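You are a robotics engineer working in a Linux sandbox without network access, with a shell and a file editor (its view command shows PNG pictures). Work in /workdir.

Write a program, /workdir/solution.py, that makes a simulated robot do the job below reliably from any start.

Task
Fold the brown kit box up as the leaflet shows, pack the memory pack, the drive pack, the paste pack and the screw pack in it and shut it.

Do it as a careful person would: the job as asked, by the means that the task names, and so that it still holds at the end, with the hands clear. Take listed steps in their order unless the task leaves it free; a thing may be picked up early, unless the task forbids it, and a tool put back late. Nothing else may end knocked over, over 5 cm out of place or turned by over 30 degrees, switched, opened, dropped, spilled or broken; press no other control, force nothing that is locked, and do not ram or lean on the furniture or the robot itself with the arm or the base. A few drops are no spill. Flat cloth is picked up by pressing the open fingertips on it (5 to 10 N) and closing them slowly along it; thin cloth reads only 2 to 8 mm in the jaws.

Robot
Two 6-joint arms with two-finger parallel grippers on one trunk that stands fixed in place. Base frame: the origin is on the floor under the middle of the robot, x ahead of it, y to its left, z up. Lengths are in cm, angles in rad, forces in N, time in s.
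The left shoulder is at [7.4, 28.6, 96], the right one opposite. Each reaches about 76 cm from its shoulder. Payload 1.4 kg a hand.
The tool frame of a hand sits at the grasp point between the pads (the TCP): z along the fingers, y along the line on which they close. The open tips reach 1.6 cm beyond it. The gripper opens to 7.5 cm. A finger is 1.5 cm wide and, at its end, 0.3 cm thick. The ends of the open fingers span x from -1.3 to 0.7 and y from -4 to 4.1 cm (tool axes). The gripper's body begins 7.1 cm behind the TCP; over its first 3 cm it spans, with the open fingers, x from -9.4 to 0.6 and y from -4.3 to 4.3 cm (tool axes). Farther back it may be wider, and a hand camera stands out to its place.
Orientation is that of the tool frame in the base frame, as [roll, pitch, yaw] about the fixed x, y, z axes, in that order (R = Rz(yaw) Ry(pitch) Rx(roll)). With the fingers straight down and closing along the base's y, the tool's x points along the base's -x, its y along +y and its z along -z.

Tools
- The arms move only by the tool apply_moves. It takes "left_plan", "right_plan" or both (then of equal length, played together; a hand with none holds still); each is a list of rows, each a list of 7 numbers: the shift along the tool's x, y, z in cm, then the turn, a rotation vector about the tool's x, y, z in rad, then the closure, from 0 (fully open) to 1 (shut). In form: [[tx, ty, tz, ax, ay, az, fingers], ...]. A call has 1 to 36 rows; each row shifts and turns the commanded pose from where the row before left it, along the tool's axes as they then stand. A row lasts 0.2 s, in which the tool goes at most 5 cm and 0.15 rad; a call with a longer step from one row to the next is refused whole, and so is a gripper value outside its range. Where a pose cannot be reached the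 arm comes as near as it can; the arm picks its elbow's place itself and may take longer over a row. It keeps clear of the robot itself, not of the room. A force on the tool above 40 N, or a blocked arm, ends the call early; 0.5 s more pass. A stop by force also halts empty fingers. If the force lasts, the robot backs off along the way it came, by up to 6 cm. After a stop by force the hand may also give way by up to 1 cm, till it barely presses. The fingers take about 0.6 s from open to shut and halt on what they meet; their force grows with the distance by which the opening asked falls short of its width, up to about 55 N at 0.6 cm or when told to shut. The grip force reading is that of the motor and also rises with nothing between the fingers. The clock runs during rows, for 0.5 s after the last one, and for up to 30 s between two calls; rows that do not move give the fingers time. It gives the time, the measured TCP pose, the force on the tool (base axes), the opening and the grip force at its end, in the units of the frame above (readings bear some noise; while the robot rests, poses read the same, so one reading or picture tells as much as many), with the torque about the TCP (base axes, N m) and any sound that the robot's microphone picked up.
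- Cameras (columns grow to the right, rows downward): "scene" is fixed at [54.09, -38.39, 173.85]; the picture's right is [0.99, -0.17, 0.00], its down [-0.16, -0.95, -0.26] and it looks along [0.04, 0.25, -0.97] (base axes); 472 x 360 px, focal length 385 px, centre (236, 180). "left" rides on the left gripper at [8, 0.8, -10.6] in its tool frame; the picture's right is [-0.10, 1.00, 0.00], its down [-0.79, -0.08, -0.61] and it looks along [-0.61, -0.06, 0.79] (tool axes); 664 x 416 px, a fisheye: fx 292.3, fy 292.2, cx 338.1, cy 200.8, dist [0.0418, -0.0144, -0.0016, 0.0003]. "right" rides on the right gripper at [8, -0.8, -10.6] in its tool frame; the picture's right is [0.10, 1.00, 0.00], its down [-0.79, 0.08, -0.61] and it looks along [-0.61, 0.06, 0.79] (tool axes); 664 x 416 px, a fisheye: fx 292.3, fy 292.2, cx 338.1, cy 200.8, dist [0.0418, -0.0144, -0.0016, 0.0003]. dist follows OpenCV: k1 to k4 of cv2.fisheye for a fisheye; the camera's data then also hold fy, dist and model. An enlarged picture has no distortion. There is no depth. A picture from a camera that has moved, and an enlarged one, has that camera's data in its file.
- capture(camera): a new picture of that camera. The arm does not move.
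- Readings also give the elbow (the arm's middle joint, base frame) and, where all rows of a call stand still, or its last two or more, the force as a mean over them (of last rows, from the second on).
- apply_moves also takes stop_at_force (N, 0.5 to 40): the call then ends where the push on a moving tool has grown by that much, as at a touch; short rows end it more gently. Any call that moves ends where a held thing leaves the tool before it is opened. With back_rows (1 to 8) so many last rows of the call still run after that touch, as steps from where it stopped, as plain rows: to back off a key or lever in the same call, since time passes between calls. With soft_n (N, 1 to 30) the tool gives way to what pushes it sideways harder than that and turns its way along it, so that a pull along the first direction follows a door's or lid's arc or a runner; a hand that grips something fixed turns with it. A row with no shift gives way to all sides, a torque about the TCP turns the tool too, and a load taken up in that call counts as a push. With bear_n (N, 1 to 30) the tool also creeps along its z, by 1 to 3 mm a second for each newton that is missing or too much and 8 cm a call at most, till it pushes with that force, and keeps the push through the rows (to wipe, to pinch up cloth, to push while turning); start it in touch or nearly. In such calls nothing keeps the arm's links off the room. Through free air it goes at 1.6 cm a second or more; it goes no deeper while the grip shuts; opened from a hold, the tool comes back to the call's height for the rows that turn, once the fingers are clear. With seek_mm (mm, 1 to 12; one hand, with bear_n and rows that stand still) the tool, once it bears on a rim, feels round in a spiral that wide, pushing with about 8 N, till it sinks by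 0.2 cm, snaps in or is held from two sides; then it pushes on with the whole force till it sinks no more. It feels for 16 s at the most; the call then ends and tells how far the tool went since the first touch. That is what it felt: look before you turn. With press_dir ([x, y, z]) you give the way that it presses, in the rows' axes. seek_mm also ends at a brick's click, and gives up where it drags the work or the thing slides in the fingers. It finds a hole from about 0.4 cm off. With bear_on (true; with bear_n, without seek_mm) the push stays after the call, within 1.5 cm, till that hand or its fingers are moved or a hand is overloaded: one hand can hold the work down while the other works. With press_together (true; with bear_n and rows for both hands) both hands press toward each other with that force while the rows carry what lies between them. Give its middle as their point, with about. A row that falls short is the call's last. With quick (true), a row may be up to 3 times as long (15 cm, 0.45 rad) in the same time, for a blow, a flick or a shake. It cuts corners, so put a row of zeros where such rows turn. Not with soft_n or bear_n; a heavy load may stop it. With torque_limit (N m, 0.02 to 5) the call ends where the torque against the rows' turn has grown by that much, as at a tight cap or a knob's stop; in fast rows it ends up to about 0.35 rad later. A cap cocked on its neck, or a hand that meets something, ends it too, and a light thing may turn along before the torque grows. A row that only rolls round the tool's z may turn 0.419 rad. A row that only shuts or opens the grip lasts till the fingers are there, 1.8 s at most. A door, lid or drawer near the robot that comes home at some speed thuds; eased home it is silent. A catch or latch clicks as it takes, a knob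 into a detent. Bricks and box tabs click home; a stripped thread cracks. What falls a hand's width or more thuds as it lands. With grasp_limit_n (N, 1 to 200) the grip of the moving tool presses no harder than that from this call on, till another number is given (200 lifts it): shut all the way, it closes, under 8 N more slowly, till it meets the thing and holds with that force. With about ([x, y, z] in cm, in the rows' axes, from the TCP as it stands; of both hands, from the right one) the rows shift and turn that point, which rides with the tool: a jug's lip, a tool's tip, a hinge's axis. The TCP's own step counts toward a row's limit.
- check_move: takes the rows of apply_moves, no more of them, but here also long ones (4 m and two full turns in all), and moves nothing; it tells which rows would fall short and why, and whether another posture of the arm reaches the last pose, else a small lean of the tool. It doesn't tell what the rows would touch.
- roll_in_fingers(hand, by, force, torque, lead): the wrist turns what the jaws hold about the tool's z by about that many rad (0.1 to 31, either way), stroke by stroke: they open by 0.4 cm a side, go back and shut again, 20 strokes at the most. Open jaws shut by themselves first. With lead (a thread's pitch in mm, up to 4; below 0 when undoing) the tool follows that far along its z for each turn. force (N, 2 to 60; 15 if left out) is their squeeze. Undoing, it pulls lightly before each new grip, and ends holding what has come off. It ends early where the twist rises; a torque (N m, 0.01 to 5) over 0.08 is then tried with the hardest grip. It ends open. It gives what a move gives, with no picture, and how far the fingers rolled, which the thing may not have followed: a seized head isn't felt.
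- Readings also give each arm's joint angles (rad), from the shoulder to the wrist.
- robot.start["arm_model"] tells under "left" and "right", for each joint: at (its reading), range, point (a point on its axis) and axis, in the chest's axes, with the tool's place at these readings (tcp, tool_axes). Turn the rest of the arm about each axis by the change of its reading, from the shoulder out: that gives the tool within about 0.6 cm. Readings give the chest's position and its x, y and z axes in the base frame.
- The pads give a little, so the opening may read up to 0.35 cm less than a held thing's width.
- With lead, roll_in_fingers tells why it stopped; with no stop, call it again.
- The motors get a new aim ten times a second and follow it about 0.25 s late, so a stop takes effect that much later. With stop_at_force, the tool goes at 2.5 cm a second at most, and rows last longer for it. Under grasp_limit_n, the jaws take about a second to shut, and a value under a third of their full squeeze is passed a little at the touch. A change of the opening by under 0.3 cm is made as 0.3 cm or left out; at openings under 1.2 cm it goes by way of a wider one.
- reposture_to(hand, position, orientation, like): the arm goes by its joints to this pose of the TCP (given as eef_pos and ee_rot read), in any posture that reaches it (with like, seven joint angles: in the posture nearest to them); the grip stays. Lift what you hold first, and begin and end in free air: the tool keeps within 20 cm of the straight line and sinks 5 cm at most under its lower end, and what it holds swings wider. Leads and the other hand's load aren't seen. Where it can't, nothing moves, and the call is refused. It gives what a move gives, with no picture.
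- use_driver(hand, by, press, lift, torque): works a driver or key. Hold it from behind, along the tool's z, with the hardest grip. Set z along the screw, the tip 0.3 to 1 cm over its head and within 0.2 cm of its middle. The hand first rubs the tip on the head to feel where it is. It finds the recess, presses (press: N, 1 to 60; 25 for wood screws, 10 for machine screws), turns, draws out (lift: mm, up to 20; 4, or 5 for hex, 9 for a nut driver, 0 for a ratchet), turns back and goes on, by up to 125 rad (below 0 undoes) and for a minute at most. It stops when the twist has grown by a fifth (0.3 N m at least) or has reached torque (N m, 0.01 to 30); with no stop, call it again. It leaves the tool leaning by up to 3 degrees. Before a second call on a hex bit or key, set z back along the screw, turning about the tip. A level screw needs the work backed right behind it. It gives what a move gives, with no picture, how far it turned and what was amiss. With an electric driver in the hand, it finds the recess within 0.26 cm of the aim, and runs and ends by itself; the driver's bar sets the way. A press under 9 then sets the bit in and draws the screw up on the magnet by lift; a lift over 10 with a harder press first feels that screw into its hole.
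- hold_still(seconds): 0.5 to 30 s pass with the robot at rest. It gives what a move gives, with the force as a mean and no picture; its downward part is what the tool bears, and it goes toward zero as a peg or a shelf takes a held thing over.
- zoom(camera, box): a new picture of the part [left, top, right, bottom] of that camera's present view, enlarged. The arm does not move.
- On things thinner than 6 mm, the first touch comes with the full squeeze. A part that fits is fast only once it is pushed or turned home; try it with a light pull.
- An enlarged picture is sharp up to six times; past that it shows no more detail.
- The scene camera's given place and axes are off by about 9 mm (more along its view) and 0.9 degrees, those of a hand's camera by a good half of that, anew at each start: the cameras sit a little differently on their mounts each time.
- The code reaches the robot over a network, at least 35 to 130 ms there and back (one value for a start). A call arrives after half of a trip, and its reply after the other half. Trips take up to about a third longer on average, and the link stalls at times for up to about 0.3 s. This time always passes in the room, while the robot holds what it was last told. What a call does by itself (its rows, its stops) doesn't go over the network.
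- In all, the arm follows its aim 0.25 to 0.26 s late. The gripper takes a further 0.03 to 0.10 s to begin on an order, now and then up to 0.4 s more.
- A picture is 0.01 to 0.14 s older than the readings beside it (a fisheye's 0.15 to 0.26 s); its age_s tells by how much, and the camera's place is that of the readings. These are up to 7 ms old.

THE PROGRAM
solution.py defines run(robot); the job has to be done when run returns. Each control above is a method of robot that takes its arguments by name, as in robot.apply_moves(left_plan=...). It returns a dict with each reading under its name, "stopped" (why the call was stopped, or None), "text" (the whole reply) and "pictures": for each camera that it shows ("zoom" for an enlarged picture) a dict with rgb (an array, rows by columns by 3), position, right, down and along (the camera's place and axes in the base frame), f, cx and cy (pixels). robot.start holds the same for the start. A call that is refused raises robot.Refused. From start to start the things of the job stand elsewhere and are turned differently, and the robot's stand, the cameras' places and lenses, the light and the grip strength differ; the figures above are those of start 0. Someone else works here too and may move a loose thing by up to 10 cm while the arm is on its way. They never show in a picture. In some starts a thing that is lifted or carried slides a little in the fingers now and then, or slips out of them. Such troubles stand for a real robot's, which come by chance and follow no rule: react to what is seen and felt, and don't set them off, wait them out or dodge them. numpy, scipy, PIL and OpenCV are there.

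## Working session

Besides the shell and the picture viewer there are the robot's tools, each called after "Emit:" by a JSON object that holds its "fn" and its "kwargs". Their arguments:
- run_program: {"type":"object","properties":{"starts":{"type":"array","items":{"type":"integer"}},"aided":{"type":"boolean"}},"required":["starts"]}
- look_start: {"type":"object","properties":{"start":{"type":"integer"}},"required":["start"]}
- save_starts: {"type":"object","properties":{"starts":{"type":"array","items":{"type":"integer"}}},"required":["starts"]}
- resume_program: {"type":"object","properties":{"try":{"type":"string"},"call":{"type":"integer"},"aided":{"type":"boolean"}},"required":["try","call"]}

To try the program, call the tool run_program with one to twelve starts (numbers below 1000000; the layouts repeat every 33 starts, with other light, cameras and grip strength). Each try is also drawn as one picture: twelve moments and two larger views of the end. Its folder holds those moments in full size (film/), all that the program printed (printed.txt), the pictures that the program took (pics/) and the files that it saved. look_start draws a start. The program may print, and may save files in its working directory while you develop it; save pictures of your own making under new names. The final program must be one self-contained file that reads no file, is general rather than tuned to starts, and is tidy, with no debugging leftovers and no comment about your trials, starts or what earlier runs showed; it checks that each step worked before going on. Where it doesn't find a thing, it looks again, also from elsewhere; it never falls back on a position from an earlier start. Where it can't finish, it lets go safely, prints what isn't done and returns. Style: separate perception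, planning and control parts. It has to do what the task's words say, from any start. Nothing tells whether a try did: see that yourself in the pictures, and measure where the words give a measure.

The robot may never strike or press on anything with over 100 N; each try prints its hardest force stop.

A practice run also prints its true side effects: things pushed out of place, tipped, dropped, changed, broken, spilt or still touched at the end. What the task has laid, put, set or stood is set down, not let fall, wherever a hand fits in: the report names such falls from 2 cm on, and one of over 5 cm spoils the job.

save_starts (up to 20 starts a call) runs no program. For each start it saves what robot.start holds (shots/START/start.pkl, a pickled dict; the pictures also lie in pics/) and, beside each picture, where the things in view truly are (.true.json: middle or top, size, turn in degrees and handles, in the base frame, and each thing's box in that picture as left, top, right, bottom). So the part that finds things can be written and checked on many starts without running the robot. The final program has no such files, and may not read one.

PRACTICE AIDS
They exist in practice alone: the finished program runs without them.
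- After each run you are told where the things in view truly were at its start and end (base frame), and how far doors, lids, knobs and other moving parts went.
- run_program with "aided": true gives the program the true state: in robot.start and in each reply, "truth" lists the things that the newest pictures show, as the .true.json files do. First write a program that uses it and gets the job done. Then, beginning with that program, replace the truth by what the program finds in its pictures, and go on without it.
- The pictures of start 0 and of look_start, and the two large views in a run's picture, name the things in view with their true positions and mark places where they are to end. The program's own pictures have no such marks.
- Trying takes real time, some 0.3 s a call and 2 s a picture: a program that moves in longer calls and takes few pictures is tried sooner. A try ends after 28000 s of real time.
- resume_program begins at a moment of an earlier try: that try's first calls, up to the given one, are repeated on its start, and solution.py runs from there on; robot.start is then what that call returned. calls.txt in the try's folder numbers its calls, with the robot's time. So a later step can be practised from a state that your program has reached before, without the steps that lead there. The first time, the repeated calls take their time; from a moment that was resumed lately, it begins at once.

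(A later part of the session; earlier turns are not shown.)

View /workdir/tmp/s.png

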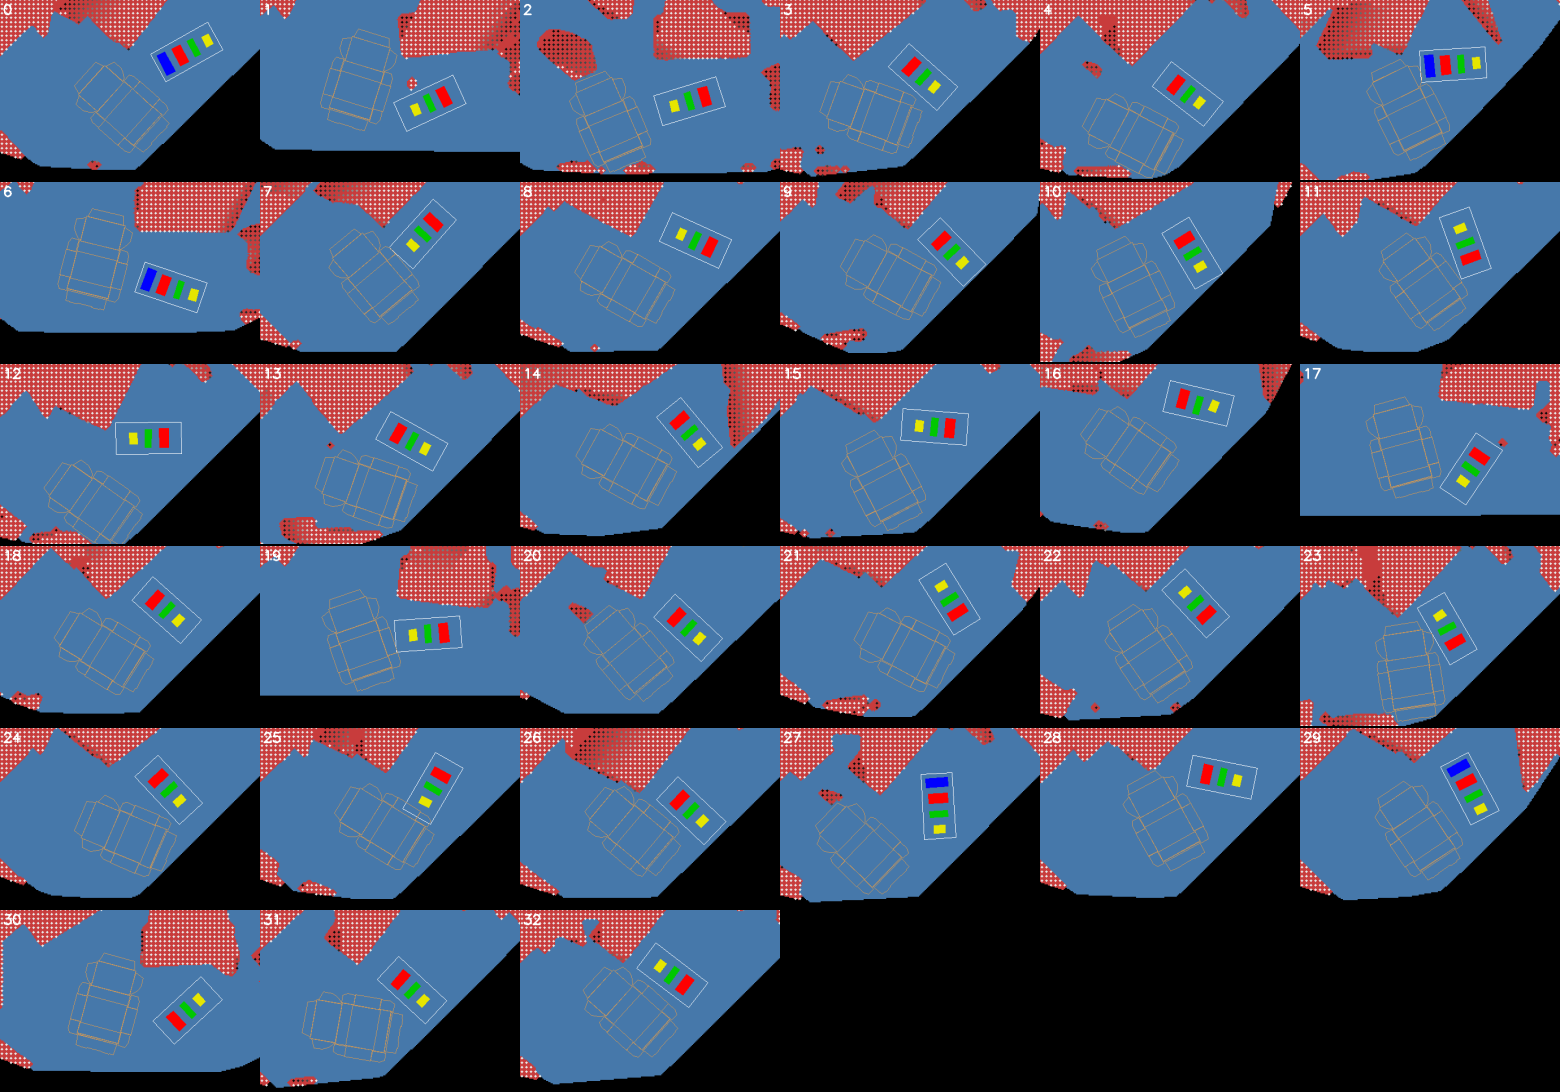

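```bash
cd /workdir; ls; ls src x; wc -l src/*; cat m.sh
```

```text
b.sh
dev
m.sh
maps.py
maps2.py
mk.sh
pics
runs
sheet.py
shots
solution.py
src
start0
tmp
x
src:
10_geometry.py
20_models.py
30_perception.py
40_planning.py
42_viewing.py
45_strokes.py
47_moving.py
50_control.py
55_skills.py
57_looking.py

x:
col.py
draw.py
feas.py
g1.py
grid.py
p1.py
p2.py
spy.py
t1.py
why.py
  117 src/10_geometry.py
  255 src/20_models.py
  392 src/30_perception.py
  193 src/40_planning.py
   64 src/42_viewing.py
  476 src/45_strokes.py
  102 src/47_moving.py
  213 src/50_control.py
   96 src/55_skills.py
   80 src/57_looking.py
 1988 total
#!/bin/bash
# build solution.py (and tmp/sol.py for offline import) from src/* plus extra dev files
cd /workdir; cat src/*.py "$@" > solution.py; cp solution.py tmp/sol.py; python3 -c "import sys;sys.path.insert(0,'tmp');import sol"
```

```bash
cd /workdir; cat src/00* src/10_geometry.py src/20_models.py
```

```text
"""Folds the brown kit box, packs the four packs in it and shuts it.

Parts: geometry, models (arm, hand, box), perception, planning, control, the job.
Lengths are in cm, forces in N; the card's fold angles are in degrees, other angles in rad unless said.
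"""
import copy
import itertools
import re
from collections import namedtuple

import cv2
import numpy as np
from scipy import ndimage
from scipy.optimize import least_squares
from scipy.spatial import cKDTree
from scipy.spatial.transform import Rotation

# ======================================================================== geometry

rad = np.radians
UP = np.array([0, 0, 1.0])


def norm(v):
    return np.linalg.norm(v, axis=-1)


def unit(v):
    v = np.asarray(v, float)
    return v / np.maximum(norm(v), 1e-9)[..., None]


def wrap(a):
    return (a + np.pi) % (2 * np.pi) - np.pi


def turn(vec):
    return Rotation.from_rotvec(np.array(vec, float)).as_matrix()


def turn_vec(R):
    return Rotation.from_matrix(np.array(R)).as_rotvec()


def about(axis, angle):
    i, j = (axis + 1) % 3, (axis + 2) % 3
    R = np.zeros(np.shape(angle) + (3, 3))
    R[..., axis, axis] = 1
    R[..., i, i] = R[..., j, j] = np.cos(angle)
    R[..., j, i] = np.sin(angle)
    R[..., i, j] = -R[..., j, i]
    return R


def rx(angle):
    return about(0, angle)


def ry(angle):
    return about(1, angle)


def rz(angle):
    return about(2, angle)


def pose(p=(0, 0, 0), R=np.eye(3)):
    T = np.zeros(np.broadcast_shapes(np.shape(p)[:-1], np.shape(R)[:-2]) + (4, 4))
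    T[..., :3, :3], T[..., :3, 3], T[..., 3, 3] = R, p, 1
    return T


def rotate(R, v):
    """Turns one vector by each rotation."""
    return (R[..., :3, :3] @ np.asarray(v, float)[..., None])[..., 0]


def spot(T, v):
    """Places one point by each pose."""
    return rotate(T, v) + T[..., :3, 3]


def apply(T, points):
    """Places a whole set of points by each pose."""
    return np.asarray(points, float) @ np.swapaxes(T[..., :3, :3], -1, -2) + T[..., None, :3, 3]


def inv(T):
    R = np.swapaxes(T[..., :3, :3], -1, -2)
    return pose(-rotate(R, T[..., :3, 3]), R)


def blend(A, B, s):
    return pose(A[:3, 3] + s * (B[:3, 3] - A[:3, 3]), A[:3, :3] @ turn(s * turn_vec(A[:3, :3].T @ B[:3, :3])))


def gap(A, B):
    """Distance and angle between poses."""
    cos = ((A[..., :3, :3] * B[..., :3, :3]).sum((-1, -2)) - 1) / 2
    return norm(A[..., :3, 3] - B[..., :3, 3]), np.arccos(np.clip(cos, -1, 1))


def heading(T):
    return np.arctan2(T[..., 1, 0], T[..., 0, 0])


def inside(polygon, points):
    a, b = polygon, np.roll(polygon, -1, 0)
    x, y = points[..., 0, None], points[..., 1, None]
    rise = np.where(a[:, 1] == b[:, 1], 1, b[:, 1] - a[:, 1])
    crossed = ((a[:, 1] > y) != (b[:, 1] > y)) & (x < (b[:, 0] - a[:, 0]) * (y - a[:, 1]) / rise + a[:, 0])
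    return crossed.sum(-1) % 2 == 1


def block_distance(outside):
    """Distance to a block from how far a point lies outside it along each axis; below zero inside."""
    return norm(np.maximum(outside, 0)) + np.minimum(outside.max(-1), 0)


# ======================================================================== models: the arm

SIDES = ("left", "right")
OTHER = {"left": "right", "right": "left"}
MIRROR = {"left": -1, "right": 1}
UPPER, FORE, FORE_BEND = 26.4, np.hypot(24.5, 6.0), np.arctan2(6.0, 24.5)
WRIST, HAND, HAND_SIDE, SHOULDER_OUT = 7.4, 16.63, 4.4, 2.0
TOOL_AXES = np.array([[0, 0, 1.0], [0, 1, 0], [-1, 0, 0]])
Q_LOW = np.array([-2.583, -1.536, 0.035, -1.536, 0.035, -2.059])
Q_HIGH = np.array([3.019, 2.059, 3.054, 1.536, 3.107, 2.059])
STIFFNESS = np.array([80, 80, 80, 10, 10, 10.0])
FRICTION = np.array([0.0048, 0.015, 0.008, 0.007, 0.007, 0.0078])
SAG = np.array([0, 0.001, 0.0015, 0.0045, 0.002, 0])
PLAY = np.array([0.003, 0.001, 0, 0, 0.001, 0])
CARRIED = np.triu(np.ones((6, 6)))[:, 1:] * [1.4, 1.0, 0.47, 0.4, 0.7]
BODY_FRONT = 17.0


def arm_base(side):
    return np.array([6.0, -30.0 * MIRROR[side], 96.0])


def arm_chain(side, q):
    """Joint points, joint axes and tool pose at the joint angles q."""
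    m = MIRROR[side]
    R1 = rz(m * q[..., 0])
    R3 = R1 @ ry(q[..., 1] + q[..., 2] - np.pi / 2)
    R4 = R3 @ ry(q[..., 3])
    R6 = R4 @ rz(-m * (q[..., 4] - np.pi / 2)) @ rx(m * q[..., 5])
    shoulder = arm_base(side) + R1[..., 0] * SHOULDER_OUT
    elbow = shoulder + (R1 @ ry(q[..., 1]))[..., 2] * UPPER
    pitch = elbow + R3 @ [24.5, 0, 6.0]
    wrist = pitch + R4[..., 0] * WRIST
    tool = pose(wrist + R6 @ [HAND, 0, -HAND_SIDE], R6 @ TOOL_AXES)
    points = np.stack([0 * shoulder + arm_base(side), shoulder, elbow, pitch, wrist, wrist], -2)
    axes = np.stack([m * R1[..., 2], R1[..., 1], R1[..., 1], R1[..., 1], -m * R4[..., 2], m * R6[..., 0]], -2)
    return points, axes, tool


def forward(side, q):
    return arm_chain(side, q)[2]


def inverse(side, T):
    """Joint angles for tool poses, and how much farther the arm could stretch."""
    m = MIRROR[side]
    X, Y, Z = T[..., :3, 0], T[..., :3, 1], T[..., :3, 2]
    w = T[..., :3, 3] - HAND * Z - HAND_SIDE * X - arm_base(side)
    yaw = np.arctan2(w[..., 1], w[..., 0])
    c, s = np.cos(yaw), np.sin(yaw)
    pitch = wrap(np.arctan2(-Z[..., 2], c * Z[..., 0] + s * Z[..., 1]) - 1.2) + 1.2
    x, y, z = (c * v[..., 1] - s * v[..., 0] for v in (X, Y, Z))
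    r = np.hypot(w[..., 0], w[..., 1]) - SHOULDER_OUT - WRIST * np.cos(pitch)
    h = w[..., 2] + WRIST * np.sin(pitch)
    d = np.hypot(r, h)
    bend = np.arccos(np.clip((d * d - UPPER ** 2 - FORE ** 2) / (2 * UPPER * FORE), -1, 1))
    q2 = np.arctan2(r, h) - np.arctan2(FORE * np.sin(bend), UPPER + FORE * np.cos(bend))
    q3 = bend + FORE_BEND
    q5 = np.pi / 2 - m * np.arcsin(np.clip(z, -1, 1))
    return np.stack([m * yaw, q2, q3, pitch + np.pi / 2 - q2 - q3, q5, m * np.arctan2(x, y)], -1), UPPER + FORE - d


def weight_torques(side, q):
    points, axes, T = arm_chain(side, q)
    wrist, along = points[..., 4:5, :], T[..., None, :3, 2]
    centres = np.concatenate([(points[..., 1:4, :] + points[..., 2:5, :]) / 2, wrist + 2 * along, wrist + 8 * along], -2)
    lever = CARRIED @ centres - CARRIED.sum(1)[:, None] * points
    return 0.0981 * (axes[..., 1] * lever[..., 0] - axes[..., 0] * lever[..., 1])


def levers(side, q, at):
    """Joint torque, in N m, for each newton exerted at a point of the tool."""
    points, axes, T = arm_chain(side, q)
    return np.cross(axes, spot(T, at)[..., None, :] - points) / 100


def lead(side, q, way):
    """How far the soft joints must be told to go beyond q to exert the way's force."""
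    return (levers(side, q, way.at) * way.force[..., None, :]).sum(-1) / STIFFNESS


class ArmModel:
    """An arm with its errors: six joint zeros, the base's shift, and the camera's shift and turn on its mount."""

    def __init__(self, side):
        self.side = side
        self.errors = np.zeros(15)

    def solve(self, T):
        q, stretch = inverse(self.side, pose(-self.errors[6:9]) @ T)
        return q - self.errors[:6] - SAG * weight_torques(self.side, q), stretch

    def joints_for(self, T):
        return self.solve(T)[0]

    def pose_at(self, q, errors=None):
        errors = self.errors if errors is None else errors
        return pose(errors[6:9]) @ forward(self.side, q + errors[:6] + SAG * weight_torques(self.side, q))


# ======================================================================== models: the hand

OPEN, TIP = 7.5, 1.6
HAND_BLOCKS = np.array([[[-9.4, -4.4, -8.3], [0.6, 4.4, -5.9]],
                        [[-7.3, -2.9, -19.5], [-1.5, 2.9, -8.3]],
                        [[-9.7, -2.0, -10.5], [-7.0, 2.0, -8.3]],
                        [[-1.5, -0.8, -13.2], [7.5, 0.8, -11.8]],
                        [[7.3, -2.0, -13.0], [9.7, 2.0, -10.4]]])
BLADE_Z = [-5.9, -5.2, -3.7, -1.7, 0.3, TIP]
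BLADE_BACK = [-9.2, -9.2, -5.7, -3.5, -1.6, -0.4]
BLADE_THICK = [2.3, 2.3, 1.6, 1.0, 0.6, 0.25]
# Rows of x, y, z and the finger (-1, 0 or 1) that the point rides on; for the balls also a radius.
HAND_CORNERS = np.array(
    [[b[i, 0], b[j, 1], b[k, 2], 0] for b in HAND_BLOCKS for i in (0, 1) for j in (0, 1) for k in (0, 1)]
    + [[x, f * thick, z, f] for z, back, thick in zip(BLADE_Z[:-1], BLADE_BACK, BLADE_THICK)
       for x in (back, 0.55) for f in (-1, 1)])
HAND_BALLS = np.array(
    [[x, f * y, z, f, r] for f in (-1, 1) for x, y, z, r in (
        (-0.1, 0.2, 1.0, 0.7), (-0.9, 0.4, -0.6, 1.4), (-1.8, 0.6, -2.8, 2.3),
        (-1.1, 1.1, -5.2, 2.0), (-4.5, 1.1, -4.8, 2.1), (-7.8, 1.1, -5.6, 1.9))]
    + [[x, y, -7.1, 0, 2.2] for x in (-7.9, -4.4, -0.9) for y in (-2.9, 0, 2.9)]
    + [[-4.4, 0, z, 0, 3.3] for z in (-10.5, -13.5)] + [[x, 0, -12.5, 0, 1.5] for x in (0.5, 3, 5.5)]
    + [[-8.3, 0, -9.4, 0, 2.4], [8.5, 0, -11.7, 0, 2.6]])
LINK_SHARES = np.array([np.eye(6)[a] * (1 - s) + np.eye(6)[a - 1] * s
                        for a, count in ((4, 3), (3, 7), (2, 4)) for s in np.arange(count) / count])
BALL_RADII = np.r_[HAND_BALLS[:, 4], [4.4] * 3, [4.8] * 7, [5.2] * 4]
# The robot's own guard keeps the arms farther apart than their true sizes ask.
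GUARD_RADII = BALL_RADII + np.r_[[0.4] * 12, 2.6, 0.5, 2.6, 1, 0, 1, [0.4] * 10, [2] * 14]
KEY_BALLS = [2, 8, 12, 14, 18, 20, 21, 24, 27, 28, 30, 32, 34]


def on_hand(rows, width):
    """Tool-frame places of the hand's points at this opening."""
    return rows[:, :3] + np.asarray(width, float)[..., None, None] * rows[:, 3:4] * [0, 0.5, 0]


def hand_clearance(tool, width, points, blades=True):
    """Rough distance from each point to the hand at each pose; below zero inside it."""
    p = apply(inv(tool), points)
    best = np.min([block_distance(np.maximum(low - p, p - high)) for low, high in HAND_BLOCKS], 0)
    if blades:
        x, y, z = p[..., 0], np.abs(p[..., 1]) - np.asarray(width)[..., None] / 2, p[..., 2]
        outside = np.stack([np.maximum(x - 0.5, 0.72 * (np.interp(z, BLADE_Z, BLADE_BACK) - x)),
                            np.maximum(-y, y - np.interp(z, BLADE_Z, BLADE_THICK)),
                            np.maximum(z - TIP, BLADE_Z[0] - z)], -1)
        best = np.minimum(best, block_distance(outside))
    return best


# ======================================================================== models: the box

TABLE, CARD = 74.0, 0.28
Panel = namedtuple("Panel", "parent hinge out outline")
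Panel.__doc__ = "A panel of the flat blank: a point of its crease, the way out from the crease, and its outline."


def make_panels():
    """The blank in the box frame: u to the right, v toward the lid, the origin under the floor's middle."""
    def both(half):
        return np.array(half + [(-u, v) for u, v in half[::-1]])

    panels = {
        "floor": Panel(None, None, None, both([(9.15, -6.16), (9.15, 6.16)])),
        "front": Panel("floor", (0, -6.16), (0, -1), both([(9.3, -11.1), (9.3, -6.7), (9.15, -6.16)])),
        "top": Panel("front", (0, -10.96), (0, -1), both([(8.87, -11.64), (8.87, -10.96)])),
        "inner": Panel("top", (0, -11.64), (0, -1), both(
            [(3.2, -16.31), (3.45, -16.6), (6.6, -16.6), (6.85, -16.31), (8.57, -16.31), (8.85, -11.64)])),
        "back": Panel("floor", (0, 6.16), (0, 1), both([(9.15, 6.16), (9.15, 10.95)])),
        "lid": Panel("back", (0, 10.95), (0, 1), both([(8.76, 10.95), (8.76, 22.24)])),
        "flap": Panel("lid", (0, 22.24), (0, 1), both([(8.18, 22.24), (7.0, 26.14)]))}
    for s, end in ((-1, "L"), (1, "R")):
        def this(outline):
            return np.array(outline)[::s] * [s, 1]

        panels["side" + end] = Panel("floor", (s * 9.15, 0), (s, 0), this(
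            [(9.15, -5.85), (13.93, -5.85), (13.93, 5.85), (9.15, 5.85)]))
        panels["ear" + end] = Panel("side" + end, (s * 11.6, -5.82), (0, -1), this(
            [(9.42, -11.88), (12.7, -11.88), (13.72, -9.85), (13.72, -5.82), (9.42, -5.82)]))
        panels["heel" + end] = Panel("side" + end, (s * 11.6, 5.82), (0, 1), this(
            [(9.42, 5.82), (13.7, 5.82), (13.7, 9.32), (12.7, 11.28), (9.42, 11.28)]))
        panels["wing" + end] = Panel("lid", (s * 8.76, 17.9), (s, 0), this(
            [(8.76, 11.5), (9.4, 11.65), (10.15, 12.13), (11.0, 13.0), (11.85, 14.3), (12.65, 15.9),
             (12.65, 19.95), (8.76, 21.54)]))
    return panels


PANELS = make_panels()
NAMES = list(PANELS)
HINGES = NAMES[1:]


def crease(name):
    """The crease's frame on the flat blank: x out along the panel, y along the crease, z up."""
    panel = PANELS[name]
    return pose([*panel.hinge, 0], rz(np.arctan2(panel.out[1], panel.out[0])))


CREASES = {name: (crease(name), inv(crease(name))) for name in HINGES}


def frames(angles):
    """For each panel, the pose that takes its points of the flat blank (z = 0 mid-card) to the box frame.

    With "tipped" among the angles, the lid lies flat on the table in place of the floor.
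    """
    F = {"floor": pose([0, 0, CARD / 2])}
    for name in HINGES:
        to, back = CREASES[name]
        F[name] = F[PANELS[name].parent] @ to @ pose(R=ry(-rad(angles.get(name, 0)))) @ back
    level = F["floor"] @ inv(F["lid"]) if "tipped" in angles else np.eye(4)
    return {name: level @ T for name, T in F.items()}


def family(name):
    return [name] + [member for child in HINGES if PANELS[child].parent == name for member in family(child)]


def panel_points(name):
    outline = PANELS[name].outline
    rim = [np.linspace(a, b, int(np.ceil(norm(b - a) / 0.7)), endpoint=False)
           for a, b in zip(outline, np.roll(outline, -1, 0))]
    low, high = outline.min(0), outline.max(0)
    grid = np.mgrid[low[0] + 0.7:high[0]:1.4, low[1] + 0.6:high[1]:1.4].reshape(2, -1).T
    flat = np.vstack(rim + [grid[inside(outline, grid)]])
    return np.c_[flat, np.zeros(len(flat))]


PANEL_POINTS = {name: panel_points(name) for name in NAMES}


def card_points(angles, names=NAMES):
    F = frames(angles)
    return np.vstack([np.zeros((0, 3))] + [apply(F[name], PANEL_POINTS[name]) for name in names])


def standing(angles, skip=()):
    """Points of the card that stand above the table, in the box frame."""
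    points = card_points(angles, [name for name in NAMES if name not in skip])
    return points[points[:, 2] > 0.55]


# ======================================================================== models: the packs

PACKS = {"screw": np.array([5.0, 3.4, 1.8]), "paste": np.array([8.0, 2.8, 1.8]),
         "memory": np.array([8.5, 4.2, 1.7]), "drive": np.array([9.8, 4.0, 1.7])}
TRAY, TRAY_FLOOR = np.array([14.0, 29.0, 1.2]), 0.4


def block_points(size, step=1.0):
    """Points on the top and the sides of a block about its middle."""
    axes = [np.linspace(-side / 2, side / 2, int(side / step) + 2) for side in size]
    points = np.stack(np.meshgrid(*axes), -1).reshape(-1, 3)
    return points[(np.abs(points[:, :2]) == size[:2] / 2).any(1) | (points[:, 2] == size[2] / 2)]cat: 'src/00*': No such file or directory
```

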